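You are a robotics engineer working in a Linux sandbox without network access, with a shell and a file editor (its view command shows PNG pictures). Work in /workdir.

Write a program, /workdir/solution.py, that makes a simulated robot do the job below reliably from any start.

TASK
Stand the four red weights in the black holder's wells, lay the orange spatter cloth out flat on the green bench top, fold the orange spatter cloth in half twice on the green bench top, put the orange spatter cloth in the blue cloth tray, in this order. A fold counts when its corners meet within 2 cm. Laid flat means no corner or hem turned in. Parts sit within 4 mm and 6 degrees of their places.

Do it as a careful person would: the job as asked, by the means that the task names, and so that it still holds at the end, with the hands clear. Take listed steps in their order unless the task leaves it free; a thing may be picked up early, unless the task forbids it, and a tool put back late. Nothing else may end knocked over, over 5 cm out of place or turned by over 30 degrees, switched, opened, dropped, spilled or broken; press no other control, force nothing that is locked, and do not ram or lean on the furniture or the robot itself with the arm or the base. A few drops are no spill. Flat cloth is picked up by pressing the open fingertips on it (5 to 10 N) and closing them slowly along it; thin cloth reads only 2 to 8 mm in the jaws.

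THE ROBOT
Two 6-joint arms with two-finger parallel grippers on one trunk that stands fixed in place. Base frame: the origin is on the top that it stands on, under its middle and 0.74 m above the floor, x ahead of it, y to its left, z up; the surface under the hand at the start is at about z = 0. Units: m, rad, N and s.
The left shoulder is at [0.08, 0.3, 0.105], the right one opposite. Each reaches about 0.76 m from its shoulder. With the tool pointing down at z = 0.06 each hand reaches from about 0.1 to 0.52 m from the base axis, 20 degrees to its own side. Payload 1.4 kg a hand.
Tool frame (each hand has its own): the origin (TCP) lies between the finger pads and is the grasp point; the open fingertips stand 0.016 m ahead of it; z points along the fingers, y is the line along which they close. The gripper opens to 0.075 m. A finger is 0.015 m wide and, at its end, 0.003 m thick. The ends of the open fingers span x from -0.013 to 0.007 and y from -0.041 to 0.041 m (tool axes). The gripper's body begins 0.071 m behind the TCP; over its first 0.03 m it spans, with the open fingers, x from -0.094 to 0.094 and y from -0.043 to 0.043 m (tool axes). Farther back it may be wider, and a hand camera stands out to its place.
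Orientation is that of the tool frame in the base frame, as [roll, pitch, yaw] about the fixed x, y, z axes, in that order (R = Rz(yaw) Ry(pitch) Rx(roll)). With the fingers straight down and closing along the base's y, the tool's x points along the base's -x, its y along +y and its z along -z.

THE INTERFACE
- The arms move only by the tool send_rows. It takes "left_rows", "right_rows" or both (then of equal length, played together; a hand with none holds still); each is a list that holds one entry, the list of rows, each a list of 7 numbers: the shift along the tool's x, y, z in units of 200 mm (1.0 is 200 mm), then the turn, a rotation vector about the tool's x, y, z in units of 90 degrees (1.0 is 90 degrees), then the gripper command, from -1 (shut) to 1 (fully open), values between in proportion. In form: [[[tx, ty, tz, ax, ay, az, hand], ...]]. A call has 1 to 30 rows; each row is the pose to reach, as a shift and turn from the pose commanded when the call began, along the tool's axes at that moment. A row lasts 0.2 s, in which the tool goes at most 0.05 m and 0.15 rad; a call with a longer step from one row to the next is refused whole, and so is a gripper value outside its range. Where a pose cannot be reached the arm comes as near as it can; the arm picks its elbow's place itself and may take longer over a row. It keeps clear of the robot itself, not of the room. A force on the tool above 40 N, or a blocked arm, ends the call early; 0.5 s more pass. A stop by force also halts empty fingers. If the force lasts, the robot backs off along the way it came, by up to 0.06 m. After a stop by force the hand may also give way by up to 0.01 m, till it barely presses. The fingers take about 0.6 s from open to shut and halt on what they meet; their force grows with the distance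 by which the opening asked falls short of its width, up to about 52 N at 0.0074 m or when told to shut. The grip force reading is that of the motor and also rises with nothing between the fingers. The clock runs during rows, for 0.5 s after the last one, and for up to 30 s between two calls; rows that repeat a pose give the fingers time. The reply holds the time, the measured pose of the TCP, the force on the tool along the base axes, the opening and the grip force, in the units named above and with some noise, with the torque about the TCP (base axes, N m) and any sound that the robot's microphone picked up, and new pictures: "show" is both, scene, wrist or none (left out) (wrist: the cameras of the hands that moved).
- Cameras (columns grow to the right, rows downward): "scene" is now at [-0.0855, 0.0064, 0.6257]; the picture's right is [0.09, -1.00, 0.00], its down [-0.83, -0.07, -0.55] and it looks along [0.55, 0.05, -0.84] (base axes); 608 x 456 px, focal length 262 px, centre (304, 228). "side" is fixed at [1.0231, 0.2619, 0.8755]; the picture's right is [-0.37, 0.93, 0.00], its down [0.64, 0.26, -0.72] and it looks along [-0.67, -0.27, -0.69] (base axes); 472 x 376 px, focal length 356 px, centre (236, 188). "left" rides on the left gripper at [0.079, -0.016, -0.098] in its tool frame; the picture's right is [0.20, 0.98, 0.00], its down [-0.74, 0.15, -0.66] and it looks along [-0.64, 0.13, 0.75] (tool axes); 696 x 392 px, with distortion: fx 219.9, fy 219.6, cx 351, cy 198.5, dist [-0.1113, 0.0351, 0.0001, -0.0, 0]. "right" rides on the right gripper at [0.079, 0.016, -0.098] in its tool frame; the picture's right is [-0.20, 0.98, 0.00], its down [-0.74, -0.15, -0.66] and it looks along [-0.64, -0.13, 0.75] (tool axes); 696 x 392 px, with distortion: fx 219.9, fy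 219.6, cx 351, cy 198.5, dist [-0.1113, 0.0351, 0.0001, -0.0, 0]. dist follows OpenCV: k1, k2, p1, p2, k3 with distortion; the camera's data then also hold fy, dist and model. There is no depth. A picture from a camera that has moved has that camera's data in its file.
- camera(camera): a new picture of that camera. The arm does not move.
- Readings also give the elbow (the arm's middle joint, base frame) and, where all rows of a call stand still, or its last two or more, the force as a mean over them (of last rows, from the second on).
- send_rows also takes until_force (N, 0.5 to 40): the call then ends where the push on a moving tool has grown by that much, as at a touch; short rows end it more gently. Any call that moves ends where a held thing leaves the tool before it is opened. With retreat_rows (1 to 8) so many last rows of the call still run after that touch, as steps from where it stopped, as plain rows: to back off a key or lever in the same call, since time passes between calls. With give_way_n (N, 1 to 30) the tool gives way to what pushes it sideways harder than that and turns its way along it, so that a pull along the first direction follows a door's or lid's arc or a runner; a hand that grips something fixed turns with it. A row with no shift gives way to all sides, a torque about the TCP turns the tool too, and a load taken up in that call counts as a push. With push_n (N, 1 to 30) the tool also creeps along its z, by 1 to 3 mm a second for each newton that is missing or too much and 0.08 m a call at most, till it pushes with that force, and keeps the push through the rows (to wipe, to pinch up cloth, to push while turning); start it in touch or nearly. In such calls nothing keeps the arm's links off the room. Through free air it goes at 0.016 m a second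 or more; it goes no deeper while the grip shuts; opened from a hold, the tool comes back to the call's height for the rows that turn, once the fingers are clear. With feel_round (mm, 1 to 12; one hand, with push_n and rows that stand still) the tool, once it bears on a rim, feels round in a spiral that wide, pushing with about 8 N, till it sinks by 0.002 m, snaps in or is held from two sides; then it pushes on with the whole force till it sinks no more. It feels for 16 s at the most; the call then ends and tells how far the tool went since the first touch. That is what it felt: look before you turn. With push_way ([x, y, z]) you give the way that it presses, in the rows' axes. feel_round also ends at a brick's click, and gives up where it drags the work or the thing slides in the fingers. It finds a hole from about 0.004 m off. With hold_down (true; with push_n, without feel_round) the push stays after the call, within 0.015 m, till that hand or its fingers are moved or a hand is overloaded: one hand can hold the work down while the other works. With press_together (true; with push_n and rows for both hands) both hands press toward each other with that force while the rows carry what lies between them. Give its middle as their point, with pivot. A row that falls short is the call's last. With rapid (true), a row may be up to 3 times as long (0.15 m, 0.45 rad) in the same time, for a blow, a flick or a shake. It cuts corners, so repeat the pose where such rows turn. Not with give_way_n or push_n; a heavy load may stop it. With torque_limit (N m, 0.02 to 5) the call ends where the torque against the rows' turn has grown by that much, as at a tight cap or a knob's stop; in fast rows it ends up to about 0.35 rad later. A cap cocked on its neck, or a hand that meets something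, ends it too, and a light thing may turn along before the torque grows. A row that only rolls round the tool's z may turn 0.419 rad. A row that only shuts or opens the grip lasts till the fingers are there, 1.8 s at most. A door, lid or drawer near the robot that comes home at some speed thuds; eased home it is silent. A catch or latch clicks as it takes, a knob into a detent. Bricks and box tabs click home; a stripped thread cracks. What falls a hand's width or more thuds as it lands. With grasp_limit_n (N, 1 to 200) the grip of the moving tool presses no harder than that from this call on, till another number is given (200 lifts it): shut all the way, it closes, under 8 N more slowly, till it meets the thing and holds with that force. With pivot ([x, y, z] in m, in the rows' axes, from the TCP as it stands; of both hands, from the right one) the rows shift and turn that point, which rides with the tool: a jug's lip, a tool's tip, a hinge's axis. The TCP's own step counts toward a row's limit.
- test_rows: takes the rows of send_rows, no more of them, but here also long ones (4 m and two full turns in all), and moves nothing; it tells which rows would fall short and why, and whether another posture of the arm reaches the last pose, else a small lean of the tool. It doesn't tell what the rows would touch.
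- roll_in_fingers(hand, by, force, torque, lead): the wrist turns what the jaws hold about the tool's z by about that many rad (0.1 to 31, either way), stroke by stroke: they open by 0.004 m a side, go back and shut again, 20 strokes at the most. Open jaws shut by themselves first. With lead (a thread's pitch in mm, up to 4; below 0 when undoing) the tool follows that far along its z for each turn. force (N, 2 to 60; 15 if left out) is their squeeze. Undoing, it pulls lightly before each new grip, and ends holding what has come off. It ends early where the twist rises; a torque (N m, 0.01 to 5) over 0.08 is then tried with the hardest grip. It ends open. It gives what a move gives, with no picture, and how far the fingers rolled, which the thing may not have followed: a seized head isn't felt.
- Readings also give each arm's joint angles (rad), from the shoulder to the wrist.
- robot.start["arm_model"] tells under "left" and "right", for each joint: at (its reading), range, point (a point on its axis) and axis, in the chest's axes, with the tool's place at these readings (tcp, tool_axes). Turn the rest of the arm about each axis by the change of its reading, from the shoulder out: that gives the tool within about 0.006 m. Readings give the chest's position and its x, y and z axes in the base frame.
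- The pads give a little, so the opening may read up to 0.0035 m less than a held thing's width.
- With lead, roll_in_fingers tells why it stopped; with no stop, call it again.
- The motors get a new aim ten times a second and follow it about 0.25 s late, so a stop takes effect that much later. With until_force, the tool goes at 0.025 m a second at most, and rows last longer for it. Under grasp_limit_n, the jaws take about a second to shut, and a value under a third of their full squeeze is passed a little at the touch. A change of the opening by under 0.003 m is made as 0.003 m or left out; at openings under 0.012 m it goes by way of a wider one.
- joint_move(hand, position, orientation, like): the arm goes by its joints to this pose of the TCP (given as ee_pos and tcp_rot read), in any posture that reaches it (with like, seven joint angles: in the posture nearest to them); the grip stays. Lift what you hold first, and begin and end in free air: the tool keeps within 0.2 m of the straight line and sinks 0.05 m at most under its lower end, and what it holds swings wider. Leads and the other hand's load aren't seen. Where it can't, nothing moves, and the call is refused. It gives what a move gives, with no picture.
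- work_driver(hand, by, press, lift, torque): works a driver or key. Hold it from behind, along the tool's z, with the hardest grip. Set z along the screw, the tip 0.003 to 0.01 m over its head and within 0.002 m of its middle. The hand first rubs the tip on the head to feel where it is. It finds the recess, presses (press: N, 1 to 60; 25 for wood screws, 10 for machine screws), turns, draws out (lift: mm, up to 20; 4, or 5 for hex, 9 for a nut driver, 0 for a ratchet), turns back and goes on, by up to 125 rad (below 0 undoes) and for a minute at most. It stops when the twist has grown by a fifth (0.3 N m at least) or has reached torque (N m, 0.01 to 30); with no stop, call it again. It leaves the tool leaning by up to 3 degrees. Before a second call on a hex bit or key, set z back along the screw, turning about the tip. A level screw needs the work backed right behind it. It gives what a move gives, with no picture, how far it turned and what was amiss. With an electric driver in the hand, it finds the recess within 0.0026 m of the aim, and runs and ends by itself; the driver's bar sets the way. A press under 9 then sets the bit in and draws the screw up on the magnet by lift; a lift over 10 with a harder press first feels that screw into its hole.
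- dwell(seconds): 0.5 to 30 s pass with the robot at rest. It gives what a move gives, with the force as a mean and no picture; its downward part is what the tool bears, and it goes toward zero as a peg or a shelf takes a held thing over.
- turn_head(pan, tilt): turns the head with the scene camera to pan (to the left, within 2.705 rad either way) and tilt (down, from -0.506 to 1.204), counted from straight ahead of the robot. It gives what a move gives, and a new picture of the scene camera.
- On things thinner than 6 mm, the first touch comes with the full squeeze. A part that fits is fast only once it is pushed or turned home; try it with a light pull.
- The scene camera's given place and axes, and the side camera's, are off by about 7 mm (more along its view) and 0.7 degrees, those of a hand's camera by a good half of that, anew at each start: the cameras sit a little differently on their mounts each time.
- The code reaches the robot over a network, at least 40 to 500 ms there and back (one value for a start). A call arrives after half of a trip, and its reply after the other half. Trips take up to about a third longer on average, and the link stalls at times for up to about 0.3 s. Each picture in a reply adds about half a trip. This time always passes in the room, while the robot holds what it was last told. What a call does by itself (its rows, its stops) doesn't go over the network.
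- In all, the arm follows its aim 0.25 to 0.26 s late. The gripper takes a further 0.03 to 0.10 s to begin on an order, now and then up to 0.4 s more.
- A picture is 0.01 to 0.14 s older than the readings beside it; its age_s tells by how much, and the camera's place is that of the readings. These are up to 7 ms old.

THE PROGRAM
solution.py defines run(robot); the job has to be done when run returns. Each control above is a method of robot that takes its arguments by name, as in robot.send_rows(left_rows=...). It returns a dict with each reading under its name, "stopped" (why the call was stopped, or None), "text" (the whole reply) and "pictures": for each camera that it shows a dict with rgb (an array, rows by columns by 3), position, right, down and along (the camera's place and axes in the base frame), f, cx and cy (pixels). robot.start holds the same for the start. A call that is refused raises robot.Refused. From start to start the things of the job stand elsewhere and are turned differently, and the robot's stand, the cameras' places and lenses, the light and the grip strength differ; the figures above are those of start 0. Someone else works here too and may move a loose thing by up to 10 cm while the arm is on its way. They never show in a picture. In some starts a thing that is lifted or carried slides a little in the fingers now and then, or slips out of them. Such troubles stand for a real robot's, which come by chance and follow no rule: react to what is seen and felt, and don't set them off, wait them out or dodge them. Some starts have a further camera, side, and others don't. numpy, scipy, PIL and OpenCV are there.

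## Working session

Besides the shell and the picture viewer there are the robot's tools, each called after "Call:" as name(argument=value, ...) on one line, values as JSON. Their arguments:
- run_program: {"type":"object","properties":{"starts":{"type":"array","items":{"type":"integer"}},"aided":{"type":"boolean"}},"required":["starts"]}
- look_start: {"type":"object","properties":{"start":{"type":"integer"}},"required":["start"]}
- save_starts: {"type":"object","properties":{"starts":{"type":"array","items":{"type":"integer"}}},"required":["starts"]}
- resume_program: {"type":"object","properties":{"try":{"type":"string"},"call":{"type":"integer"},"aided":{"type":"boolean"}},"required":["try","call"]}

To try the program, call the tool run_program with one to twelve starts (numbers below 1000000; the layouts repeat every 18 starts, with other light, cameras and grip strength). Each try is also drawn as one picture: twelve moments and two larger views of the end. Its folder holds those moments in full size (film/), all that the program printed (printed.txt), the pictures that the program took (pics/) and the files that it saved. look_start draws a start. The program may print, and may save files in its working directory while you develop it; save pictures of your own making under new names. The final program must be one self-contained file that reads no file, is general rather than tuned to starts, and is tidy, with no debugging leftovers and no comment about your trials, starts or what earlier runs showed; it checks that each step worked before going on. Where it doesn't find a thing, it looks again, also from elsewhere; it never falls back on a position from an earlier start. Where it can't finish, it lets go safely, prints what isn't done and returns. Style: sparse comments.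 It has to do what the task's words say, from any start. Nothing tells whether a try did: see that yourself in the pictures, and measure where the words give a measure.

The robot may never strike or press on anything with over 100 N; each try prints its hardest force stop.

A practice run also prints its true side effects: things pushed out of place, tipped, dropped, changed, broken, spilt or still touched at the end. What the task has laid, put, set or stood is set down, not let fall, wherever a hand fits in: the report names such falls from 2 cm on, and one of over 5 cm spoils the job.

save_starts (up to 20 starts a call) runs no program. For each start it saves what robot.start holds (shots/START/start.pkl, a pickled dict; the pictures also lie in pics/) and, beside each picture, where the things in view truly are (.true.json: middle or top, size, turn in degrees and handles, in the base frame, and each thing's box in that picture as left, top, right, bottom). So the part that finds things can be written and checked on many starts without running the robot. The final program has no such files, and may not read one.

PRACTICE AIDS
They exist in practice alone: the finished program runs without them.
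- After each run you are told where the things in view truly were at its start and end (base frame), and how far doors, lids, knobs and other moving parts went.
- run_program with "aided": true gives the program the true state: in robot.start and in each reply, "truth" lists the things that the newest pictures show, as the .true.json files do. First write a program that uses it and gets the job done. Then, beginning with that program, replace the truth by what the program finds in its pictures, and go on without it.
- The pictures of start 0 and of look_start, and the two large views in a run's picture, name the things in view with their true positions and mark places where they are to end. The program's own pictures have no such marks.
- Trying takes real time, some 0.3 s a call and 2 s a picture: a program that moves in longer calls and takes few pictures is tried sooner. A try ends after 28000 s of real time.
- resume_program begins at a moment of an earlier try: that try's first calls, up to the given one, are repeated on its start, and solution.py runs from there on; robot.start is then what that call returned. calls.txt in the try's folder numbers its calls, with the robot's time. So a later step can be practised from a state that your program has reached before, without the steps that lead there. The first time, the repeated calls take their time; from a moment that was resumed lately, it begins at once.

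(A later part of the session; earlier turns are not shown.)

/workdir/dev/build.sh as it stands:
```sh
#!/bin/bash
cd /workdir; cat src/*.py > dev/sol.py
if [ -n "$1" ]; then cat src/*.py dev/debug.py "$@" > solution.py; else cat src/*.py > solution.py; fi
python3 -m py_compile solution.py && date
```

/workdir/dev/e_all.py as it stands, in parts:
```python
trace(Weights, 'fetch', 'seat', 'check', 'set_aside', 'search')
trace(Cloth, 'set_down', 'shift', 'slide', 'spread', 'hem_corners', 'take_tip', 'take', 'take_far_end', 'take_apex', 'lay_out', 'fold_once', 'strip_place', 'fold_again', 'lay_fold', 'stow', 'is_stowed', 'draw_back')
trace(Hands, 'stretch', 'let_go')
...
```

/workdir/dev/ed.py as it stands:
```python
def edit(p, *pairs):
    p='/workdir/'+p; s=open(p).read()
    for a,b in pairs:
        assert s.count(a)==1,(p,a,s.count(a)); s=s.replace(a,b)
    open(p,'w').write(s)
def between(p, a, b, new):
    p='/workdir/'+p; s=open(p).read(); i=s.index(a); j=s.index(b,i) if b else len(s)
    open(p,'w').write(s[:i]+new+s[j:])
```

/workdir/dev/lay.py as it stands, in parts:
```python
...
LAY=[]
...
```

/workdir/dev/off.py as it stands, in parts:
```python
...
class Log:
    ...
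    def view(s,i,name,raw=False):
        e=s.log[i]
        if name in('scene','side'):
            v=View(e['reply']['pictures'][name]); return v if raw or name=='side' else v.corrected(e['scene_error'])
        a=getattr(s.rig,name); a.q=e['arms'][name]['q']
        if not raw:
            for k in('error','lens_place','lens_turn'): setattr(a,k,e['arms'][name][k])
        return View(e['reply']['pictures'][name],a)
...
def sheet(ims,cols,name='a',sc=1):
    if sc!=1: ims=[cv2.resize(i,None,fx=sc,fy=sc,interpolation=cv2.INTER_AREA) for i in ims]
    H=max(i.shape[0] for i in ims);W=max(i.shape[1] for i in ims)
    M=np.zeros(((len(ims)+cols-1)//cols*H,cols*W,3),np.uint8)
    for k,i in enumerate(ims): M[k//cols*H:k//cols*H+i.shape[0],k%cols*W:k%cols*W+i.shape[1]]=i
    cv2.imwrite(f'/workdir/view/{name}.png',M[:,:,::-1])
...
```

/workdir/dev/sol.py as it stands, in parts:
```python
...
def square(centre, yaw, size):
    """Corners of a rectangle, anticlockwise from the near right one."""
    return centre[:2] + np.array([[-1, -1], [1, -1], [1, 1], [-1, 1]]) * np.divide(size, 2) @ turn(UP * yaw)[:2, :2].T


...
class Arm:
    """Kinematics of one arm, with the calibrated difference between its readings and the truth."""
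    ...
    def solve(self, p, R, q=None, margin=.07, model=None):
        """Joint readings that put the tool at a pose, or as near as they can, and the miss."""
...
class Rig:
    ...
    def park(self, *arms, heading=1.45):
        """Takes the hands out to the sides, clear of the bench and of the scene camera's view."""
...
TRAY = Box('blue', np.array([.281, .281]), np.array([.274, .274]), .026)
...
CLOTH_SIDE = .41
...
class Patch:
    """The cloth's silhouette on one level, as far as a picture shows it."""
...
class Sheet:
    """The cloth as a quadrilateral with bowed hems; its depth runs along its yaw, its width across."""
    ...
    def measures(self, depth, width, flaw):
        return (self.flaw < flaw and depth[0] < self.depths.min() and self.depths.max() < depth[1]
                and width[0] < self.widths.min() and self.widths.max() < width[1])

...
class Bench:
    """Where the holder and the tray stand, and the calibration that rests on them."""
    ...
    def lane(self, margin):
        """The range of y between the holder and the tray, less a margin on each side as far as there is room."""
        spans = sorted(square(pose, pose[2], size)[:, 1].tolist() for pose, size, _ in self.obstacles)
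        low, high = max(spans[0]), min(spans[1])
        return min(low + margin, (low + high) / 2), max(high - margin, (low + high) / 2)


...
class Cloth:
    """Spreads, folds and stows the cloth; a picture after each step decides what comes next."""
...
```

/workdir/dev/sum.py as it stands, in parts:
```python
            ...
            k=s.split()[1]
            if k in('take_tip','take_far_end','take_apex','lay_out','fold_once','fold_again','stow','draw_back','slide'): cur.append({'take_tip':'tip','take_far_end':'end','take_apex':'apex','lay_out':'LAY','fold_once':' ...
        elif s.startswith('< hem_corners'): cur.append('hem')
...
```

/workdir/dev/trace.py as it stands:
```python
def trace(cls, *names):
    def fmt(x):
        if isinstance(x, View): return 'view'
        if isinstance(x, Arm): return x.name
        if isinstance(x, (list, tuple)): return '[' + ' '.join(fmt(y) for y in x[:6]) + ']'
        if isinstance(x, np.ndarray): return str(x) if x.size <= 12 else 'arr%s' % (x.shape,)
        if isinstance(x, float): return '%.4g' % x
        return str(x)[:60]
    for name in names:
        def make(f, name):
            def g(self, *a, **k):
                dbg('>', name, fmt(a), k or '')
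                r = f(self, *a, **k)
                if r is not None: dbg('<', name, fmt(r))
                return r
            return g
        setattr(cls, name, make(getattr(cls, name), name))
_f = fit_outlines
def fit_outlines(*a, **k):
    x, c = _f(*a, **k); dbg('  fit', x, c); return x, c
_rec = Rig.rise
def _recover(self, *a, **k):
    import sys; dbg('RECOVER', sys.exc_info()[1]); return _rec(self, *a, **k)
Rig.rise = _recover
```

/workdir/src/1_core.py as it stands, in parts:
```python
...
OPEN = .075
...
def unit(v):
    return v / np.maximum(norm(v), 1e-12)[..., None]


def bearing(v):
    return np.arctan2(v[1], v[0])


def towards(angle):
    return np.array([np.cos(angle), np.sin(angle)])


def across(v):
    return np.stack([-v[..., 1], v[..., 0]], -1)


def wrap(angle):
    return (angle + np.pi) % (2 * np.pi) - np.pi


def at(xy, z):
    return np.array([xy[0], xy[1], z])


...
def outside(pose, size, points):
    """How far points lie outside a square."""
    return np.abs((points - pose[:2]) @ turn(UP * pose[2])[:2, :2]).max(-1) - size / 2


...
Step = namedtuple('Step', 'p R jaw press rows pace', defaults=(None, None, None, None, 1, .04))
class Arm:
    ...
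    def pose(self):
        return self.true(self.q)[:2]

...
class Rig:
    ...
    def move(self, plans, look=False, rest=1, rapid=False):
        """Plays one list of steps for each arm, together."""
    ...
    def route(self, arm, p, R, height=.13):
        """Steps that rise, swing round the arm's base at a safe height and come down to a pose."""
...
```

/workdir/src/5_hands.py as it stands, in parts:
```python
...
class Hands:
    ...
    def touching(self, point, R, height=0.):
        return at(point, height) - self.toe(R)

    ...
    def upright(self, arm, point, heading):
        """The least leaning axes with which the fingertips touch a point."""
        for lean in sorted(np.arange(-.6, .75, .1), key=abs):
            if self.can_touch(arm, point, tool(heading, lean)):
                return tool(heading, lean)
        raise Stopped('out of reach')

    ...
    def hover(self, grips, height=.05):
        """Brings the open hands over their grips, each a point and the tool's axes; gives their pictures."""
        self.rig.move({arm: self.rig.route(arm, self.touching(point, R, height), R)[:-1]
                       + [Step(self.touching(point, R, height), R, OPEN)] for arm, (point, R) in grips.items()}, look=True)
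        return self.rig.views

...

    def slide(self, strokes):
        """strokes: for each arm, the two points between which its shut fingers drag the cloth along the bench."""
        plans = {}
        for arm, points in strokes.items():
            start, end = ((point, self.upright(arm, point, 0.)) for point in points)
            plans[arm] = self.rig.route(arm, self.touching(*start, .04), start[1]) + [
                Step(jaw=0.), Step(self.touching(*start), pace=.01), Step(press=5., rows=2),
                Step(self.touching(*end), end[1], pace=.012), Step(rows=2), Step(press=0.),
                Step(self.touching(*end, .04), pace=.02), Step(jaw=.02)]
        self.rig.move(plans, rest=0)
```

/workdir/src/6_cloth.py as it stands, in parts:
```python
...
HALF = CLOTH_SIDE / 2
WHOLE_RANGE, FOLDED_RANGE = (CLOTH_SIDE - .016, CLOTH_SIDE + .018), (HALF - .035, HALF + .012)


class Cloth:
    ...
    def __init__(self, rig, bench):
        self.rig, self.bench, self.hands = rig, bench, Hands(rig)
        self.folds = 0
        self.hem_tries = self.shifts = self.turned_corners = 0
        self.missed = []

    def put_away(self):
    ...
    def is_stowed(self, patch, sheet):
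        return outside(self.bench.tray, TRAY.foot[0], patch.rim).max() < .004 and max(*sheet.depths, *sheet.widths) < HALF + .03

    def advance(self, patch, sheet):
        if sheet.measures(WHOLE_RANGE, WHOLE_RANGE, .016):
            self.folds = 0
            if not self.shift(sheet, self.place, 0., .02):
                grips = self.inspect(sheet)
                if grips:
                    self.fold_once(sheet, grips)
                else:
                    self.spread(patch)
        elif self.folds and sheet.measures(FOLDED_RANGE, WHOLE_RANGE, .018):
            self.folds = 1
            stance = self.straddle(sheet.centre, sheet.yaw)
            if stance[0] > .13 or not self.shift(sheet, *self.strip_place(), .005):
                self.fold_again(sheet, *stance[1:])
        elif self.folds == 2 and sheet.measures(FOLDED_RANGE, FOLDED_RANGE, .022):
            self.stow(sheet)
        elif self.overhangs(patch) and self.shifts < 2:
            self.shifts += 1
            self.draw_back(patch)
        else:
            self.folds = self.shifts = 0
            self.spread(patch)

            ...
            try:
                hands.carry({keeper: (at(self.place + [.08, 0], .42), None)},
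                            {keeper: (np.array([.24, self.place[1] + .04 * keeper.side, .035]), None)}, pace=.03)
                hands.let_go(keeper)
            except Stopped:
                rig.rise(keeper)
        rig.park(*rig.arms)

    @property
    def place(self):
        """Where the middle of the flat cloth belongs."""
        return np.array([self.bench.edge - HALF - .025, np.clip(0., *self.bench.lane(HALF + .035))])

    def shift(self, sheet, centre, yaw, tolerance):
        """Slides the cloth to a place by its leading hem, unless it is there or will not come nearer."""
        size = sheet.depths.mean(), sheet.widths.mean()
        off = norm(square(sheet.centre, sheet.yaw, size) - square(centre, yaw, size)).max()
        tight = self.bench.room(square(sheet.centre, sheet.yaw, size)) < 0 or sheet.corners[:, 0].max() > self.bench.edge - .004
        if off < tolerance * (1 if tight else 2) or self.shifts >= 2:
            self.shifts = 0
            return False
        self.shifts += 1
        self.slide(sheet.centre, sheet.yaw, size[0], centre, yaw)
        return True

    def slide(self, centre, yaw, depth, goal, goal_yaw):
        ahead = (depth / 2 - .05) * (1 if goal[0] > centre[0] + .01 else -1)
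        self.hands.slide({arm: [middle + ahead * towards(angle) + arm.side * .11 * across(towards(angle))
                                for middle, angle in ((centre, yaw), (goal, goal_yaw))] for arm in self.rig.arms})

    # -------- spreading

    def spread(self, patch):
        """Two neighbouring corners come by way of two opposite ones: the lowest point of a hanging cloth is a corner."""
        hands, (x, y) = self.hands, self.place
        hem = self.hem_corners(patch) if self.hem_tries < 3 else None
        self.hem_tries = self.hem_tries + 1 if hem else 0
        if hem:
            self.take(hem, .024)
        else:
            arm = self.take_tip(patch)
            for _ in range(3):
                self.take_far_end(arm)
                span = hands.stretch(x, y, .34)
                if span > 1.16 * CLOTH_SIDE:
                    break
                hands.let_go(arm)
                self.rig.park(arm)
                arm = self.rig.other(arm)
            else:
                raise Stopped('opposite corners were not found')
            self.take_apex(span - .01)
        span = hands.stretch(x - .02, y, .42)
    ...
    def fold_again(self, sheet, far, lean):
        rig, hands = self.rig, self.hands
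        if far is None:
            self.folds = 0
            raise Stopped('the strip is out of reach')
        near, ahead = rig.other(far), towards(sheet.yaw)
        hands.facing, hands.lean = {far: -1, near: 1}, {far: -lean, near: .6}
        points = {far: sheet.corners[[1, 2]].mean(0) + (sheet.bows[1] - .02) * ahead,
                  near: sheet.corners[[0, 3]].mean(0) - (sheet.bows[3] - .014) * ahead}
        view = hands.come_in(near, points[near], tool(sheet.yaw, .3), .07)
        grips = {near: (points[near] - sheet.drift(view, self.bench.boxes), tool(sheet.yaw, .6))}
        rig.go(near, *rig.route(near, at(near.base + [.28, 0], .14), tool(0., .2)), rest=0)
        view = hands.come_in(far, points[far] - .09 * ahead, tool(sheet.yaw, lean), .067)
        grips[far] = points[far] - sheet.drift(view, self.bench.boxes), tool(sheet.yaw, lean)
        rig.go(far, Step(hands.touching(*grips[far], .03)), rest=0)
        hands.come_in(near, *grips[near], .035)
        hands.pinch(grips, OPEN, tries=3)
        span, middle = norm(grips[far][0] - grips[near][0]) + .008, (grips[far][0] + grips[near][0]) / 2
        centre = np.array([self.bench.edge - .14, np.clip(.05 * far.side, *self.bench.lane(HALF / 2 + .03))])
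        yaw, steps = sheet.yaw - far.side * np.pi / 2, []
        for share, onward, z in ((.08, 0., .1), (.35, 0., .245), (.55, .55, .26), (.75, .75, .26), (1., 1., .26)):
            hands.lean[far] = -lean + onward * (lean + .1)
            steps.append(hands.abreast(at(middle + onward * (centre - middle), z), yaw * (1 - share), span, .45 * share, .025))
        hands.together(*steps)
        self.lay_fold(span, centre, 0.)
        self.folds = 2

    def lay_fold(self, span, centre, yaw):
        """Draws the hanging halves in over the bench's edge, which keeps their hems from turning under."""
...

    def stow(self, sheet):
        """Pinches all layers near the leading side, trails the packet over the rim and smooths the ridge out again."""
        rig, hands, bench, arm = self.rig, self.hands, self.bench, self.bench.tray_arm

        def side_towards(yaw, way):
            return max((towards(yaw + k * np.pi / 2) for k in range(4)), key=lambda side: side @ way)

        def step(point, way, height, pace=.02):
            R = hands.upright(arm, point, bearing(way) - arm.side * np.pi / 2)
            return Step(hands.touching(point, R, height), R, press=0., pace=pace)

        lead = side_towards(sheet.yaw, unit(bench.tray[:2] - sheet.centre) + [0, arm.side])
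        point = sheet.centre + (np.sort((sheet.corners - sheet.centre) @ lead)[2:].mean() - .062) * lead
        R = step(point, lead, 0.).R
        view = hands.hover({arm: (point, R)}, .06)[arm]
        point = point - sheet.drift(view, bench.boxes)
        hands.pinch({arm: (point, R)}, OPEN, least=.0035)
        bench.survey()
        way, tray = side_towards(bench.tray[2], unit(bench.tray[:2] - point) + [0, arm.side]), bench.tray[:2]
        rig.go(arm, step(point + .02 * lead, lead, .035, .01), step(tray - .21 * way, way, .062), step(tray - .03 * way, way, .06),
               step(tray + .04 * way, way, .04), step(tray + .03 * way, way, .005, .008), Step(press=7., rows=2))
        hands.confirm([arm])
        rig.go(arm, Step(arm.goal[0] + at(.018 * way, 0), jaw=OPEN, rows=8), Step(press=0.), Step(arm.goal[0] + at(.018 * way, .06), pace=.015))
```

View /workdir/view/a.png

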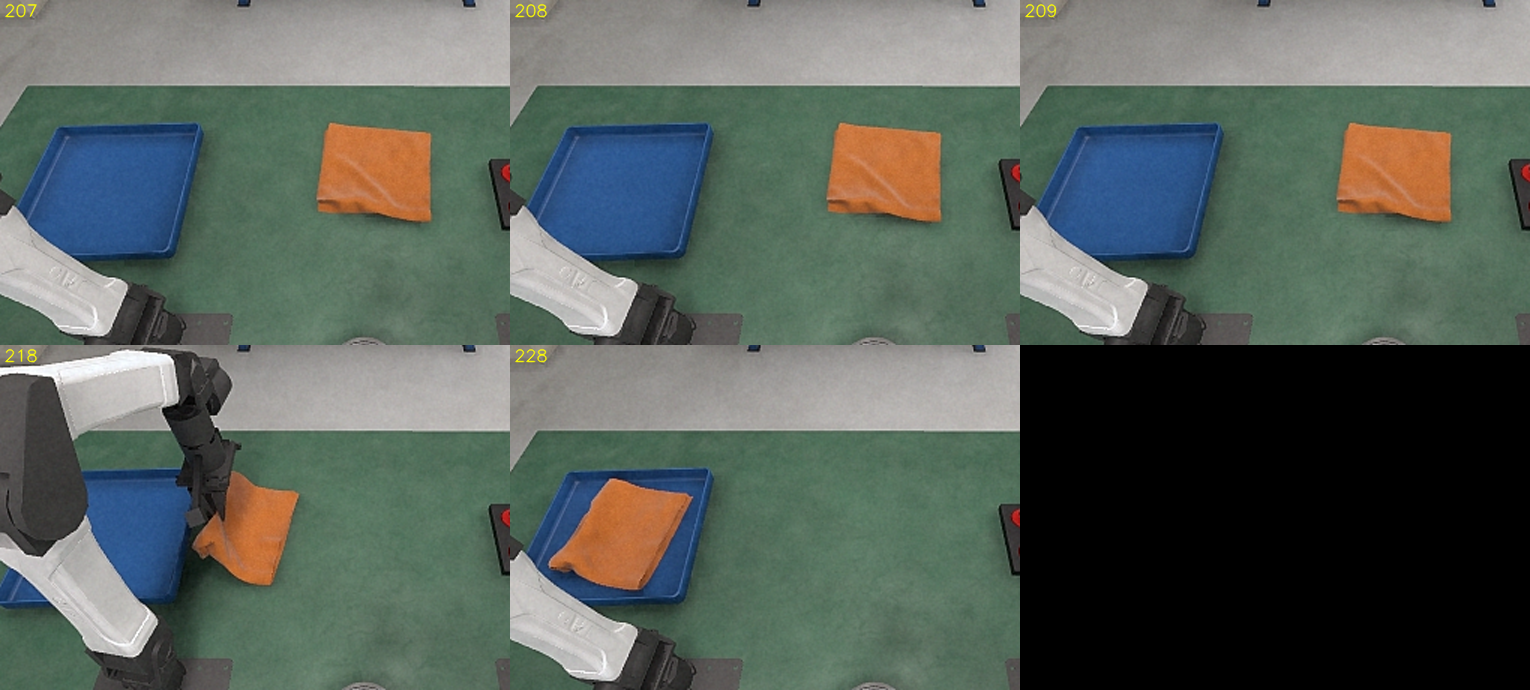

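```bash
cd /workdir/dev && cat > /tmp/p5.py <<'E'
from ed import *
edit('src/1_core.py', ("""def at(xy, z):
""", """def nearest_side(yaw, angle):
    \"\"\"Of the four bearings of a square's sides, the one nearest to an angle.\"\"\"
    return angle + wrap(4 * (yaw - angle)) / 4


def at(xy, z):
"""))
between('src/5_hands.py', "    def slide(self, strokes):", None, '''    def slide(self, strokes, jaw=0.):
        """strokes: for each arm, the points and headings through which its fingertips drag the cloth along the bench."""
        plans = {}
        for arm, stroke in strokes.items():
            poses = [(point, self.upright(arm, point, heading)) for point, heading in stroke]
            plans[arm] = self.rig.route(arm, self.touching(*poses[0], .04), poses[0][1]) + [
                Step(jaw=jaw, rows=2), Step(self.touching(*poses[0]), pace=.01), Step(press=5., rows=2),
                *(Step(self.touching(*pose), pose[1], pace=.012) for pose in poses[1:]),
                Step(rows=2), Step(press=0.), Step(self.touching(*poses[-1], .04), pace=.02), Step(jaw=max(jaw, .02))]
        self.rig.move(plans, rest=0)
''')
edit('src/6_cloth.py',
("""        self.hands.slide({arm: [middle + ahead * towards(angle) + arm.side * .11 * across(towards(angle))
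""", """        self.hands.slide({arm: [(middle + ahead * towards(angle) + arm.side * .11 * across(towards(angle)), 0.)
"""),
("""        self.missed = []
""", """        self.missed, self.closed_sides = [], []
"""),
("""        return outside(self.bench.tray, TRAY.foot[0], patch.rim).max() < .004 and max(*sheet.depths, *sheet.widths) < HALF + .03
""", """        return outside(self.bench.tray, TRAY.top[0], patch.rim).max() < .004 and sheet.measures(PACKET_RANGE, PACKET_RANGE, .02)
"""),
("""WHOLE_RANGE, FOLDED_RANGE = (CLOTH_SIDE - .016, CLOTH_SIDE + .018), (HALF - .035, HALF + .012)
""", """WHOLE_RANGE = CLOTH_SIDE - .016, CLOTH_SIDE + .018
FOLDED_RANGE, PACKET_RANGE = (HALF - .035, HALF + .012), (HALF - .04, HALF + .025)
"""),
("""            self.stow(sheet)
""", """            if not self.line_up(sheet):
                self.stow(sheet)
"""),
("""        self.folds = 2

""", """        self.folds, self.closed_sides = 2, [np.pi, near.side * np.pi / 2]

"""))
between('src/6_cloth.py', "    def stow(self, sheet):", "        view = hands.hover({arm: (point, R)}, .06)", '''    @property
    def way_in(self):
        return nearest_side(self.bench.tray[2], self.bench.tray_arm.side * np.pi / 2)

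    def leading_side(self, sheet):
        """The bearing of the closed side that is to go first; open hems would be tucked under."""
        self.closed_sides = [nearest_side(sheet.yaw, side) for side in self.closed_sides]
        return min(self.closed_sides, key=lambda side: abs(wrap(side - self.way_in)))

    def line_up(self, sheet):
        """Turns and slides the packet till it faces the tray squarely, unless it does."""
        arm, way = self.bench.tray_arm, towards(self.way_in)
        angle = wrap(self.way_in - self.leading_side(sheet))
        goal = self.bench.tray[:2] - .3 * way
        goal[0] = np.clip(goal[0], .29, self.bench.edge - .15)
        if abs(angle) < .2 and abs((goal - sheet.centre) @ across(way)) < .05 or self.shifts >= 3:
            self.shifts = 0
            return False
        self.shifts += 1
        heading = arm.heading((sheet.centre + goal) / 2) - angle / 2
        self.hands.slide({arm: [(sheet.centre + share * (goal - sheet.centre), heading + share * angle)
                                for share in np.linspace(0, 1, 5)]}, OPEN)
        self.closed_sides = [side + angle for side in self.closed_sides]
        return True

    def stow(self, sheet):
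        """Pinches all layers near the leading side, trails the packet over the rim and smooths the ridge out again."""
        rig, hands, bench, arm = self.rig, self.hands, self.bench, self.bench.tray_arm

        def step(point, way, height, pace=.02):
            R = hands.upright(arm, point, bearing(way) - arm.side * np.pi / 2)
            return Step(hands.touching(point, R, height), R, press=0., pace=pace)

        lead = towards(self.leading_side(sheet))
        point = sheet.centre + (np.sort((sheet.corners - sheet.centre) @ lead)[2:].mean() - .062) * lead
        R = step(point, lead, 0.).R
''')
edit('src/6_cloth.py', ("least=.0035", "least=.006"),
("way, tray = side_towards(bench.tray[2], unit(bench.tray[:2] - point) + [0, arm.side]), bench.tray[:2]", "way, tray = towards(self.way_in), bench.tray[:2]"))
edit('dev/e_all.py', ("'is_stowed', 'draw_back')", "'draw_back', 'line_up')"), ("trace(Weights, 'fetch', 'seat', 'check', 'set_aside', 'search')", "trace(Weights, 'fetch', 'seat', 'check', 'set_aside', 'search', 'straighten', 'pull_out')"))
edit('dev/trace.py', ("        return str(x)[:60]", "        return '.' if isinstance(x, (Sheet, Patch, dict)) else str(x)[:60]"))
edit('dev/sum.py', ("'draw_back','slide')", "'draw_back','slide','line_up')"))
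E
PYTHONPATH=. python3 /tmp/p5.py; ./build.sh; python3 -c "
from off import *
for d,n in(('030_start16',228),('036_start4',198),('036_start4',186)):
    L=Log('/workdir/runs/'+d); i=[i for i,e in enumerate(L.log) if e['n']==n][0]; v=L.view(i,'scene'); p=Patch(v); S=Sheet(v,p)
    print(S.depths,S.widths,S.flaw,S.bows,p.area/.41**2,outside(L.tray,.281,p.rim).max())
"; cat t_fake.py | head -60
```

```text
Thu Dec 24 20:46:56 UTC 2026
[0.2132 0.209 ] [0.1878 0.1867] 0.015499397880728205 [ 0.0029 -0.008  -0.0045  0.0056] 0.2184414039262344 -0.0019723842226271326
[0.1912 0.1875] [0.2185 0.1802] 0.02565432769758233 [0.002  0.0038 0.0018 0.0107] 0.21639500297442002 -0.02032736913014574
[0.1941 0.2116] [0.2088 0.2077] 0.007127377553357111 [ 0.0011 -0.0003 -0.0017  0.0056] 0.25327781082688877 0.3366331873223345
"""plays cloth moves against a fake robot that just follows, to count rows and catch exceptions"""
from off import *
L=Log('/workdir/runs/031_start16'); rig=L.rig
class Fake:
    class Refused(Exception): pass
def call(name,**kw):
    if name=='send_rows':
        rows={k:np.array(v[0]) for k,v in kw.items() if k.endswith('_rows')}
        r=next(iter(rows.values())); st=np.diff(np.vstack([np.zeros(7),r]),axis=0)
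        print('  rows',len(r),'max step %.3f turn %.2f'%(.2*norm(st[:,:3]).max(),1.57*norm(st[:,3:6]).max()),kw.get('rapid',''))
    for a in rig.arms: a.q=a.goal_q; a.width=.002
    return {'stopped':None}
rig.call=call
i=[i for i,e in enumerate(L.log) if e.get('tag','').endswith('lay_out')][0]
v=L.view(i,'scene'); rig.look=lambda arm=None:v
b=Bench(rig); b.holder,b.tray,b.edge=L.holder,L.tray,.592; b.holder_arm,b.tray_arm=rig.right,rig.left
c=Cloth(rig,b); h=c.hands
for a in rig.arms: h.facing[a]=-1; h.roll[a]=0.; a.jaw=0
h.carry_both([(.34,.42)],0,.39)
try: c.lay_out(.39)
except Stopped as e: print(e)
print(c.near_hem(Patch(v,(.34,0),(.24,.35)),0))
```

```bash
cd /workdir/dev && cat > t_stow.py <<'E'
"""reach of line_up and stow on all layouts, against a fake robot"""
from off import *
from lay import LAY
L=Log('/workdir/runs/032_start4'); rig=L.rig
worst=[0]
def call(name,**kw):
    for a in rig.arms: a.q=a.goal_q; a.width=.011
    class V: pass
    rig.views={a:None for a in rig.arms}
    return {'stopped':None}
rig.call=call
_c=Arm.command
def command(self,p,R,press):
    worst[0]=max(worst[0],self.solve(p,R,self.goal_q,.03)[1]); return _c(self,p,R,press)
Arm.command=command
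class S:
    def __init__(s,c,yaw): s.centre=np.array(c); s.yaw=nearest_side(yaw,0.); s.corners=square(s.centre,s.yaw,.205)
    def drift(s,*a): return np.zeros(2)
for k in range(18):
    b=Bench(rig); b.holder,b.tray,b.edge=np.array(LAY[k]['holder']),np.array(LAY[k]['tray']),LAY[k]['far']-.005; b.holder_arm,b.tray_arm=rig.right,rig.left; b.survey=lambda:None
    for a in rig.arms: a.obstacles=b.obstacles
    for far in rig.arms:
        c=Cloth(rig,b); c.closed_sides=[np.pi,-far.side*np.pi/2]; rig.park(*rig.arms); worst[0]=0
        s=S([b.edge-.153,np.clip(.05*far.side,*b.lane(HALF/2+.03))],0.); out='%d %s'%(k,far.name)
        try:
            ang=wrap(c.way_in-c.leading_side(s))
            if c.line_up(s):
                g=rig.left.goal[0][:2]; s=S(g,ang); out+=' turn %.0f to %s miss %.4f'%(np.degrees(ang),g.round(2),worst[0]); rig.park(*rig.arms); worst[0]=0
                assert not c.line_up(s)
            c.stow(s); out+=' stow miss %.4f'%worst[0]
        except Stopped as e: out+=' !'+str(e)
        print(out)
E
python3 t_stow.py
```

```text
0 left turn -89 to [0.29 0.06] miss 0.0000 stow miss 0.0000
0 right turn 1 to [0.29 0.06] miss 0.0000 stow miss 0.0000
1 left turn -89 to [0.29 0.05] miss 0.0000 stow miss 0.0000
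1 right turn 1 to [0.29 0.05] miss 0.0000 stow miss 0.0000
2 left turn -85 to [0.31 0.2 ] miss 0.0000 stow miss 0.0000
2 right turn 5 to [0.31 0.2 ] miss 0.0000 stow miss 0.0000
3 left turn -79 to [0.38 0.1 ] miss 0.0000 stow miss 0.0000
3 right stow miss 0.0029
4 left turn -61 to [0.44 0.1 ] miss 0.0000 stow miss 0.0000
4 right turn 29 to [0.44 0.1 ] miss 0.0000 stow miss 0.0000
5 left turn -110 to [0.29 0.07] miss 0.0000 stow miss 0.0000
5 right turn -20 to [0.29 0.07] miss 0.0000 stow miss 0.0000
6 left turn -75 to [0.35 0.26] miss 0.0000 stow miss 0.0000
6 right turn 15 to [0.35 0.27] miss 0.0000 stow miss 0.0000
7 left turn -97 to [0.29 0.1 ] miss 0.0000 stow miss 0.0000
7 right turn -7 to [0.29 0.1 ] miss 0.0000 stow miss 0.0000
8 left turn -120 to [0.29 0.17] miss 0.0000 stow miss 0.0000
8 right turn -30 to [0.29 0.17] miss 0.0000 stow miss 0.0000
9 left turn -90 to [0.35 0.14] miss 0.0000 stow miss 0.0000
9 right turn 0 to [0.35 0.14] miss 0.0000 stow miss 0.0000
10 left turn -103 to [0.29 0.19] miss 0.0000 stow miss 0.0000
10 right turn -13 to [0.29 0.2 ] miss 0.0000 stow miss 0.0000
11 left turn -87 to [ 0.37 -0.04] miss 0.0000 stow miss 0.0000
11 right stow miss 0.0029
12 left turn -65 to [0.44 0.12] miss 0.0000 stow miss 0.0000
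12 right turn 25 to [0.44 0.12] miss 0.0000 stow miss 0.0000
13 left turn -71 to [0.39 0.21] miss 0.0000 stow miss 0.0000
13 right turn 19 to [0.39 0.21] miss 0.0000 stow miss 0.0000
14 left turn -113 to [0.29 0.06] miss 0.0000 stow miss 0.0000
14 right turn -23 to [0.29 0.06] miss 0.0000 stow miss 0.0000
15 left turn -104 to [0.29 0.17] miss 0.0000 stow miss 0.0000
15 right turn -14 to [0.29 0.17] miss 0.0000 stow miss 0.0000
16 left turn -88 to [0.33 0.16] miss 0.0000 stow miss 0.0000
16 right turn 2 to [0.33 0.16] miss 0.0000 stow miss 0.0000
17 left turn -118 to [0.29 0.12] miss 0.0000 stow miss 0.0000
17 right turn -28 to [0.29 0.12] miss 0.0000 stow miss 0.0000
```

```bash
cd /workdir && dev/build.sh dev/trace.py dev/e_all.py
```

```text
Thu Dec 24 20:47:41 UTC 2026
```

Call:
run_program(starts=[110,111,113,114,118,119,120,121,122,123,124,125], aided=true)

```text
start 110: the program ran to its end; ended at 654 s after 236 calls; force stops 0; side effects: none; picture: runs/037_start110/film.png
truly, at the start (base frame, m): red cloth weight middle [0.511, -0.335, 0.023], turned -71.0 degrees; red cloth weight middle [0.439, -0.447, 0.023], turned -56.0 degrees; red cloth weight middle [0.495, -0.203, 0.023], turned 44.0 degrees; red cloth weight middle [0.425, -0.185, 0.023], turned -167.0 degrees; orange spatter cloth middle [0.365, -0.035, 0.02], its own corners [[0.427, -0.138, 0.001], [0.432, 0.008, 0.001], [0.202, 0.011, 0.001], [0.389, -0.151, 0.024]], 19% lying open; green bench top top [0.235, 0.05, 0.0], turned 90.0 degrees; cloth tray top [0.286, 0.501, 0.004], turned 95.0 degrees; blue cloth tray middle [0.286, 0.501, 0.015], turned 95.0 degrees
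truly, at the end (base frame, m): red cloth weight middle [0.346, -0.348, 0.028], turned -75.0 degrees; red cloth weight middle [0.273, -0.346, 0.028], turned -47.0 degrees; red cloth weight middle [0.346, -0.274, 0.028], turned 37.0 degrees; red cloth weight middle [0.273, -0.274, 0.028], turned -177.0 degrees; orange spatter cloth middle [0.472, -0.01, -0.008], its own corners [[0.268, -0.211, 0.01], [0.581, -0.188, -0.059], [0.602, 0.188, -0.091], [0.308, 0.176, 0.017]], 79% lying open; green bench top top [0.235, 0.05, 0.0], turned 90.0 degrees; cloth tray top [0.286, 0.501, 0.004], turned 95.0 degrees; blue cloth tray middle [0.286, 0.501, 0.015], turned 95.0 degrees
Stopped: debug limit. Not done: spread the cloth, fold it twice and put it in the tray.

start 111: the program ran to its end; ended at 624 s after 235 calls; force stops 0; side effects: none; picture: runs/037_start111/film.png
truly, at the start (base frame, m): red cloth weight middle [0.286, -0.239, 0.023], turned -122.0 degrees; red cloth weight middle [0.351, -0.572, 0.023], turned -141.0 degrees; red cloth weight middle [0.381, -0.317, 0.023], turned -116.0 degrees; red cloth weight middle [0.278, -0.536, 0.023], turned -156.0 degrees; orange spatter cloth middle [0.331, -0.029, 0.023], its own corners [[0.314, -0.159, 0.001], [0.412, -0.056, 0.002], [0.227, 0.111, 0.001], [0.318, -0.126, 0.032]], 19% lying open; green bench top top [0.185, 0.0, 0.0], turned 90.0 degrees; cloth tray top [0.323, 0.399, 0.004], turned 101.0 degrees; blue cloth tray middle [0.323, 0.399, 0.015], turned 101.0 degrees
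truly, at the end (base frame, m): red cloth weight middle [0.222, -0.324, 0.028], turned -174.0 degrees; red cloth weight middle [0.296, -0.398, 0.028], turned -120.0 degrees; red cloth weight middle [0.296, -0.324, 0.028], turned -118.0 degrees; red cloth weight middle [0.222, -0.397, 0.028], turned -111.0 degrees; orange spatter cloth middle [0.318, -0.005, 0.001], its own corners [[0.524, -0.211, 0.001], [0.114, -0.198, 0.012], [0.118, 0.198, 0.009], [0.529, 0.2, 0.008]], 97% lying open; green bench top top [0.185, 0.0, 0.0], turned 90.0 degrees; cloth tray top [0.323, 0.399, 0.004], turned 101.0 degrees; blue cloth tray middle [0.323, 0.399, 0.015], turned 101.0 degrees
Stopped: debug limit. Not done: spread the cloth, fold it twice and put it in the tray.

start 113: the program ran to its end; ended at 701 s after 256 calls; force stops 0; side effects: none; picture: runs/037_start113/film.png
truly, at the start (base frame, m): red cloth weight middle [0.529, -0.487, 0.023], turned 61.0 degrees; red cloth weight middle [0.424, -0.319, 0.023], turned 14.0 degrees; red cloth weight middle [0.55, -0.339, 0.023], turned -96.0 degrees; red cloth weight middle [0.447, -0.489, 0.023], turned -85.0 degrees; orange spatter cloth middle [0.267, -0.036, 0.022], its own corners [[0.352, -0.146, 0.001], [0.344, 0.004, 0.001], [0.099, -0.026, 0.001], [0.316, -0.149, 0.002]], 20% lying open; green bench top top [0.235, -0.05, 0.0], turned 90.0 degrees; cloth tray top [0.339, 0.357, 0.004], turned 70.0 degrees; blue cloth tray middle [0.339, 0.357, 0.015], turned 70.0 degrees
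truly, at the end (base frame, m): red cloth weight middle [0.346, -0.448, 0.028], turned 55.0 degrees; red cloth weight middle [0.272, -0.373, 0.028], turned -1.0 degrees; red cloth weight middle [0.346, -0.374, 0.028], turned -105.0 degrees; red cloth weight middle [0.273, -0.446, 0.028], turned -92.0 degrees; orange spatter cloth middle [0.469, -0.091, -0.007], its own corners [[0.63, 0.082, -0.066], [0.272, 0.107, 0.001], [0.283, -0.308, 0.002], [0.602, -0.275, -0.089]], 79% lying open; green bench top top [0.235, -0.05, 0.0], turned 90.0 degrees; cloth tray top [0.339, 0.357, 0.004], turned 70.0 degrees; blue cloth tray middle [0.339, 0.357, 0.015], turned 70.0 degrees
Stopped: debug limit. Not done: spread the cloth, fold it twice and put it in the tray.

start 114: the program ran to its end; ended at 770 s after 279 calls; force stops 0; side effects: none; picture: runs/037_start114/film.png
truly, at the start (base frame, m): red cloth weight middle [0.449, -0.206, 0.023], turned -71.0 degrees; red cloth weight middle [0.51, -0.119, 0.023], turned 10.0 degrees; red cloth weight middle [0.441, -0.109, 0.023], turned 30.0 degrees; red cloth weight middle [0.529, -0.019, 0.023], turned -167.0 degrees; orange spatter cloth middle [0.38, 0.248, 0.023], its own corners [[0.424, 0.125, 0.001], [0.463, 0.265, 0.001], [0.233, 0.319, 0.001], [0.421, 0.141, 0.027]], 16% lying open; green bench top top [0.235, 0.25, 0.0], turned 90.0 degrees; cloth tray top [0.274, 0.555, 0.004], turned 105.0 degrees; blue cloth tray middle [0.274, 0.555, 0.015], turned 105.0 degrees
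truly, at the end (base frame, m): red cloth weight middle [0.273, -0.148, 0.028], turned -48.0 degrees; red cloth weight middle [0.346, -0.148, 0.028], turned 17.0 degrees; red cloth weight middle [0.273, -0.073, 0.028], turned 51.0 degrees; red cloth weight middle [0.348, -0.073, 0.028], turned -157.0 degrees; orange spatter cloth middle [0.295, 0.179, 0.015], its own corners [[0.28, 0.223, 0.031], [0.425, 0.244, 0.016], [0.255, 0.192, 0.028], [0.44, 0.186, 0.001]], 25% lying open; green bench top top [0.235, 0.25, 0.0], turned 90.0 degrees; cloth tray top [0.274, 0.555, 0.004], turned 105.0 degrees; blue cloth tray middle [0.274, 0.555, 0.015], turned 105.0 degrees
Stopped: debug limit. Not done: spread the cloth, fold it twice and put it in the tray.

start 118: the program ran to its end; ended at 632 s after 238 calls; force stops 0; side effects: none; picture: runs/037_start118/film.png
truly, at the start (base frame, m): red cloth weight middle [0.502, -0.299, 0.023], turned 123.0 degrees; red cloth weight middle [0.449, -0.419, 0.023], turned -149.0 degrees; red cloth weight middle [0.462, -0.21, 0.023], turned -128.0 degrees; red cloth weight middle [0.575, -0.273, 0.023], turned -104.0 degrees; orange spatter cloth middle [0.287, 0.043, 0.025], its own corners [[0.295, -0.074, 0.001], [0.37, 0.043, 0.002], [0.18, 0.154, 0.001], [0.255, -0.074, 0.001]], 18% lying open; green bench top top [0.235, 0.05, 0.0], turned 90.0 degrees; cloth tray top [0.293, 0.488, 0.004], turned 77.0 degrees; blue cloth tray middle [0.293, 0.488, 0.015], turned 77.0 degrees
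truly, at the end (base frame, m): red cloth weight middle [0.346, -0.346, 0.028], turned 114.0 degrees; red cloth weight middle [0.272, -0.346, 0.028], turned -145.0 degrees; red cloth weight middle [0.272, -0.274, 0.028], turned -134.0 degrees; red cloth weight middle [0.346, -0.274, 0.028], turned -101.0 degrees; orange spatter cloth middle [0.489, 0.024, -0.014], its own corners [[0.607, -0.19, -0.1], [0.291, -0.165, 0.015], [0.307, 0.241, 0.006], [0.61, 0.215, -0.116]], 75% lying open; green bench top top [0.235, 0.05, 0.0], turned 90.0 degrees; cloth tray top [0.293, 0.488, 0.004], turned 77.0 degrees; blue cloth tray middle [0.293, 0.488, 0.015], turned 77.0 degrees
Stopped: debug limit. Not done: spread the cloth, fold it twice and put it in the tray.

start 119: the program ran to its end; ended at 455 s after 195 calls; force stops 0; side effects: none; picture: runs/037_start119/film.png
truly, at the start (base frame, m): red cloth weight middle [0.453, -0.339, 0.023], turned -57.0 degrees; red cloth weight middle [0.444, -0.246, 0.023], turned 156.0 degrees; red cloth weight middle [0.274, -0.233, 0.023], turned 61.0 degrees; red cloth weight middle [0.4, -0.439, 0.023], turned -140.0 degrees; orange spatter cloth middle [0.299, -0.006, 0.021], its own corners [[0.337, -0.127, 0.001], [0.397, 0.0, 0.003], [0.154, 0.066, 0.001], [0.306, -0.109, 0.003]], 20% lying open; green bench top top [0.185, 0.0, 0.0], turned 90.0 degrees; cloth tray top [0.357, 0.269, 0.004], turned 93.0 degrees; blue cloth tray middle [0.357, 0.269, 0.015], turned 93.0 degrees
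truly, at the end (base frame, m): red cloth weight middle [0.453, -0.339, 0.023], turned -57.0 degrees; red cloth weight middle [0.444, -0.246, 0.023], turned 156.0 degrees; red cloth weight middle [0.33, -0.507, 0.017], turned 39.0 degrees; red cloth weight middle [0.223, -0.322, 0.028], turned -177.0 degrees; orange spatter cloth middle [0.299, -0.006, 0.021], its own corners [[0.337, -0.127, 0.001], [0.397, 0.0, 0.003], [0.154, 0.066, 0.001], [0.306, -0.109, 0.003]], 20% lying open; green bench top top [0.185, 0.0, 0.0], turned 90.0 degrees; cloth tray top [0.357, 0.269, 0.004], turned 93.0 degrees; blue cloth tray middle [0.357, 0.269, 0.015], turned 93.0 degrees
Stopped: not all weights stand in the wells. Not done: stand the weights in the wells; spread the cloth, fold it twice and put it in the tray.

start 120: the program ran to its end; ended at 628 s after 219 calls; force stops 0; side effects: none; picture: runs/037_start120/film.png
truly, at the start (base frame, m): red cloth weight middle [0.287, -0.183, 0.023], turned -47.0 degrees; red cloth weight middle [0.46, -0.298, 0.023], turned -112.0 degrees; red cloth weight middle [0.432, -0.422, 0.023], turned 33.0 degrees; red cloth weight middle [0.525, -0.345, 0.023], turned 94.0 degrees; orange spatter cloth middle [0.381, -0.002, 0.025], its own corners [[0.43, -0.107, 0.001], [0.451, 0.032, 0.002], [0.224, 0.051, 0.004], [0.426, -0.097, 0.007]], 18% lying open; green bench top top [0.235, 0.05, 0.0], turned 90.0 degrees; cloth tray top [0.334, 0.397, 0.004], turned 115.0 degrees; blue cloth tray middle [0.334, 0.397, 0.015], turned 115.0 degrees
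truly, at the end (base frame, m): red cloth weight middle [0.273, -0.274, 0.028], turned -67.0 degrees; red cloth weight middle [0.272, -0.346, 0.028], turned -132.0 degrees; red cloth weight middle [0.345, -0.274, 0.028], turned 57.0 degrees; red cloth weight middle [0.346, -0.348, 0.028], turned 91.0 degrees; orange spatter cloth middle [0.47, -0.028, -0.008], its own corners [[0.276, -0.237, 0.005], [0.609, -0.222, -0.086], [0.591, 0.169, -0.082], [0.281, 0.166, 0.023]], 81% lying open; green bench top top [0.235, 0.05, 0.0], turned 90.0 degrees; cloth tray top [0.334, 0.397, 0.004], turned 115.0 degrees; blue cloth tray middle [0.334, 0.397, 0.015], turned 115.0 degrees
Stopped: debug limit. Not done: spread the cloth, fold it twice and put it in the tray.

start 121: the program ran to its end; ended at 639 s after 248 calls; force stops 1, the hardest at 40 N; side effects: none; picture: runs/037_start121/film.png
truly, at the start (base frame, m): red cloth weight middle [0.546, -0.262, 0.023], turned 164.0 degrees; red cloth weight middle [0.485, -0.189, 0.023], turned -125.0 degrees; red cloth weight middle [0.457, -0.266, 0.023], turned 106.0 degrees; red cloth weight middle [0.454, -0.354, 0.023], turned -33.0 degrees; orange spatter cloth middle [0.283, -0.015, 0.021], its own corners [[0.364, -0.114, 0.001], [0.364, 0.035, 0.001], [0.157, 0.004, 0.001], [0.294, -0.061, 0.008]], 19% lying open; green bench top top [0.235, 0.05, 0.0], turned 90.0 degrees; cloth tray top [0.295, 0.495, 0.004], turned 109.0 degrees; blue cloth tray middle [0.295, 0.495, 0.015], turned 109.0 degrees
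truly, at the end (base frame, m): red cloth weight middle [0.346, -0.274, 0.028], turned 166.0 degrees; red cloth weight middle [0.346, -0.346, 0.028], turned -142.0 degrees; red cloth weight middle [0.272, -0.274, 0.028], turned 109.0 degrees; red cloth weight middle [0.272, -0.347, 0.028], turned -40.0 degrees; orange spatter cloth middle [0.474, 0.021, -0.007], its own corners [[0.252, -0.16, 0.004], [0.594, -0.169, -0.052], [0.621, 0.188, -0.115], [0.363, 0.188, 0.002]], 75% lying open; green bench top top [0.235, 0.05, 0.0], turned 90.0 degrees; cloth tray top [0.295, 0.495, 0.004], turned 109.0 degrees; blue cloth tray middle [0.295, 0.495, 0.015], turned 109.0 degrees
Stopped: debug limit. Not done: spread the cloth, fold it twice and put it in the tray.

start 122: the program ran to its end; ended at 660 s after 234 calls; force stops 0; side effects: none; picture: runs/037_start122/film.png
truly, at the start (base frame, m): red cloth weight middle [0.466, -0.497, 0.023], turned 104.0 degrees; red cloth weight middle [0.528, -0.299, 0.023], turned -54.0 degrees; red cloth weight middle [0.432, -0.321, 0.023], turned -13.0 degrees; red cloth weight middle [0.485, -0.419, 0.023], turned -151.0 degrees; orange spatter cloth middle [0.367, -0.03, 0.025], its own corners [[0.417, -0.158, 0.001], [0.452, -0.02, 0.001], [0.21, 0.03, 0.003], [0.397, -0.139, 0.027]], 17% lying open; green bench top top [0.235, -0.05, 0.0], turned 90.0 degrees; cloth tray top [0.33, 0.337, 0.004], turned 67.0 degrees; blue cloth tray middle [0.33, 0.337, 0.015], turned 67.0 degrees
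truly, at the end (base frame, m): red cloth weight middle [0.346, -0.446, 0.028], turned 103.0 degrees; red cloth weight middle [0.346, -0.373, 0.028], turned -66.0 degrees; red cloth weight middle [0.273, -0.446, 0.028], turned -38.0 degrees; red cloth weight middle [0.272, -0.374, 0.028], turned -155.0 degrees; orange spatter cloth middle [0.474, -0.088, -0.01], its own corners [[0.279, -0.297, 0.007], [0.598, -0.291, -0.086], [0.609, 0.111, -0.091], [0.284, 0.118, 0.002]], 79% lying open; green bench top top [0.235, -0.05, 0.0], turned 90.0 degrees; cloth tray top [0.33, 0.337, 0.004], turned 67.0 degrees; blue cloth tray middle [0.33, 0.337, 0.015], turned 67.0 degrees
Stopped: debug limit. Not done: spread the cloth, fold it twice and put it in the tray.

start 123: the program ran to its end; ended at 633 s after 247 calls; force stops 0; side effects: none; picture: runs/037_start123/film.png
truly, at the start (base frame, m): red cloth weight middle [0.441, -0.266, 0.023], turned -155.0 degrees; red cloth weight middle [0.557, -0.183, 0.023], turned 34.0 degrees; red cloth weight middle [0.463, -0.453, 0.023], turned 104.0 degrees; red cloth weight middle [0.436, -0.368, 0.023], turned -31.0 degrees; orange spatter cloth middle [0.318, 0.074, 0.021], its own corners [[0.357, -0.051, 0.001], [0.414, 0.077, 0.001], [0.195, 0.167, 0.001], [0.338, -0.028, 0.017]], 22% lying open; green bench top top [0.235, 0.05, 0.0], turned 90.0 degrees; cloth tray top [0.36, 0.459, 0.004], turned 76.0 degrees; blue cloth tray middle [0.36, 0.459, 0.015], turned 76.0 degrees
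truly, at the end (base frame, m): red cloth weight middle [0.272, -0.346, 0.028], turned -172.0 degrees; red cloth weight middle [0.346, -0.346, 0.028], turned 12.0 degrees; red cloth weight middle [0.346, -0.274, 0.028], turned 127.0 degrees; red cloth weight middle [0.273, -0.274, 0.028], turned -14.0 degrees; orange spatter cloth middle [0.49, -0.005, -0.01], its own corners [[0.262, -0.181, 0.005], [0.623, -0.144, -0.045], [0.625, 0.142, -0.13], [0.414, 0.087, 0.001]], 67% lying open; green bench top top [0.235, 0.05, 0.0], turned 90.0 degrees; cloth tray top [0.36, 0.459, 0.004], turned 76.0 degrees; blue cloth tray middle [0.36, 0.459, 0.015], turned 76.0 degrees
Stopped: debug limit. Not done: spread the cloth, fold it twice and put it in the tray.

start 124: the program ran to its end; ended at 659 s after 241 calls; force stops 0; side effects: none; picture: runs/037_start124/film.png
truly, at the start (base frame, m): red cloth weight middle [0.436, -0.221, 0.023], turned 67.0 degrees; red cloth weight middle [0.447, -0.362, 0.023], turned 47.0 degrees; red cloth weight middle [0.516, -0.195, 0.023], turned -90.0 degrees; red cloth weight middle [0.505, -0.441, 0.023], turned 49.0 degrees; orange spatter cloth middle [0.265, 0.1, 0.022], its own corners [[0.245, -0.031, 0.001], [0.344, 0.072, 0.002], [0.155, 0.233, 0.001], [0.251, -0.006, 0.033]], 19% lying open; green bench top top [0.235, 0.05, 0.0], turned 90.0 degrees; cloth tray top [0.318, 0.458, 0.004], turned 92.0 degrees; blue cloth tray middle [0.318, 0.458, 0.015], turned 92.0 degrees
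truly, at the end (base frame, m): red cloth weight middle [0.272, -0.273, 0.028], turned 63.0 degrees; red cloth weight middle [0.272, -0.347, 0.028], turned 44.0 degrees; red cloth weight middle [0.346, -0.346, 0.028], turned -111.0 degrees; red cloth weight middle [0.346, -0.274, 0.028], turned 72.0 degrees; orange spatter cloth middle [0.486, 0.025, -0.013], its own corners [[0.308, 0.244, 0.001], [0.62, 0.213, -0.108], [0.618, -0.191, -0.09], [0.285, -0.168, 0.005]], 76% lying open; green bench top top [0.235, 0.05, 0.0], turned 90.0 degrees; cloth tray top [0.318, 0.458, 0.004], turned 92.0 degrees; blue cloth tray middle [0.318, 0.458, 0.015], turned 92.0 degrees
Stopped: debug limit. Not done: spread the cloth, fold it twice and put it in the tray.

start 125: the program ran to its end; ended at 575 s after 228 calls; force stops 0; side effects: none; picture: runs/037_start125/film.png
truly, at the start (base frame, m): red cloth weight middle [0.535, -0.324, 0.023], turned 81.0 degrees; red cloth weight middle [0.429, -0.316, 0.023], turned -57.0 degrees; red cloth weight middle [0.459, -0.435, 0.023], turned 133.0 degrees; red cloth weight middle [0.426, -0.184, 0.023], turned 166.0 degrees; orange spatter cloth middle [0.232, 0.015, 0.022], its own corners [[0.307, -0.09, 0.001], [0.321, 0.053, 0.001], [0.069, 0.04, 0.001], [0.281, -0.084, 0.011]], 20% lying open; green bench top top [0.235, 0.05, 0.0], turned 90.0 degrees; cloth tray top [0.389, 0.381, 0.004], turned 62.0 degrees; blue cloth tray middle [0.389, 0.381, 0.015], turned 62.0 degrees
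truly, at the end (base frame, m): red cloth weight middle [0.535, -0.324, 0.023], turned 81.0 degrees; red cloth weight middle [0.272, -0.274, 0.028], turned -47.0 degrees; red cloth weight middle [0.458, -0.356, 0.017], turned -26.0 degrees; red cloth weight middle [0.272, -0.347, 0.028], turned 136.0 degrees; orange spatter cloth middle [0.232, 0.015, 0.022], its own corners [[0.307, -0.09, 0.001], [0.321, 0.053, 0.001], [0.069, 0.04, 0.001], [0.281, -0.084, 0.011]], 20% lying open; green bench top top [0.235, 0.05, 0.0], turned 90.0 degrees; cloth tray top [0.389, 0.381, 0.004], turned 62.0 degrees; blue cloth tray middle [0.389, 0.381, 0.015], turned 62.0 degrees
Stopped: not all weights stand in the wells. Not done: stand the weights in the wells; spread the cloth, fold it twice and put it in the tray.
```

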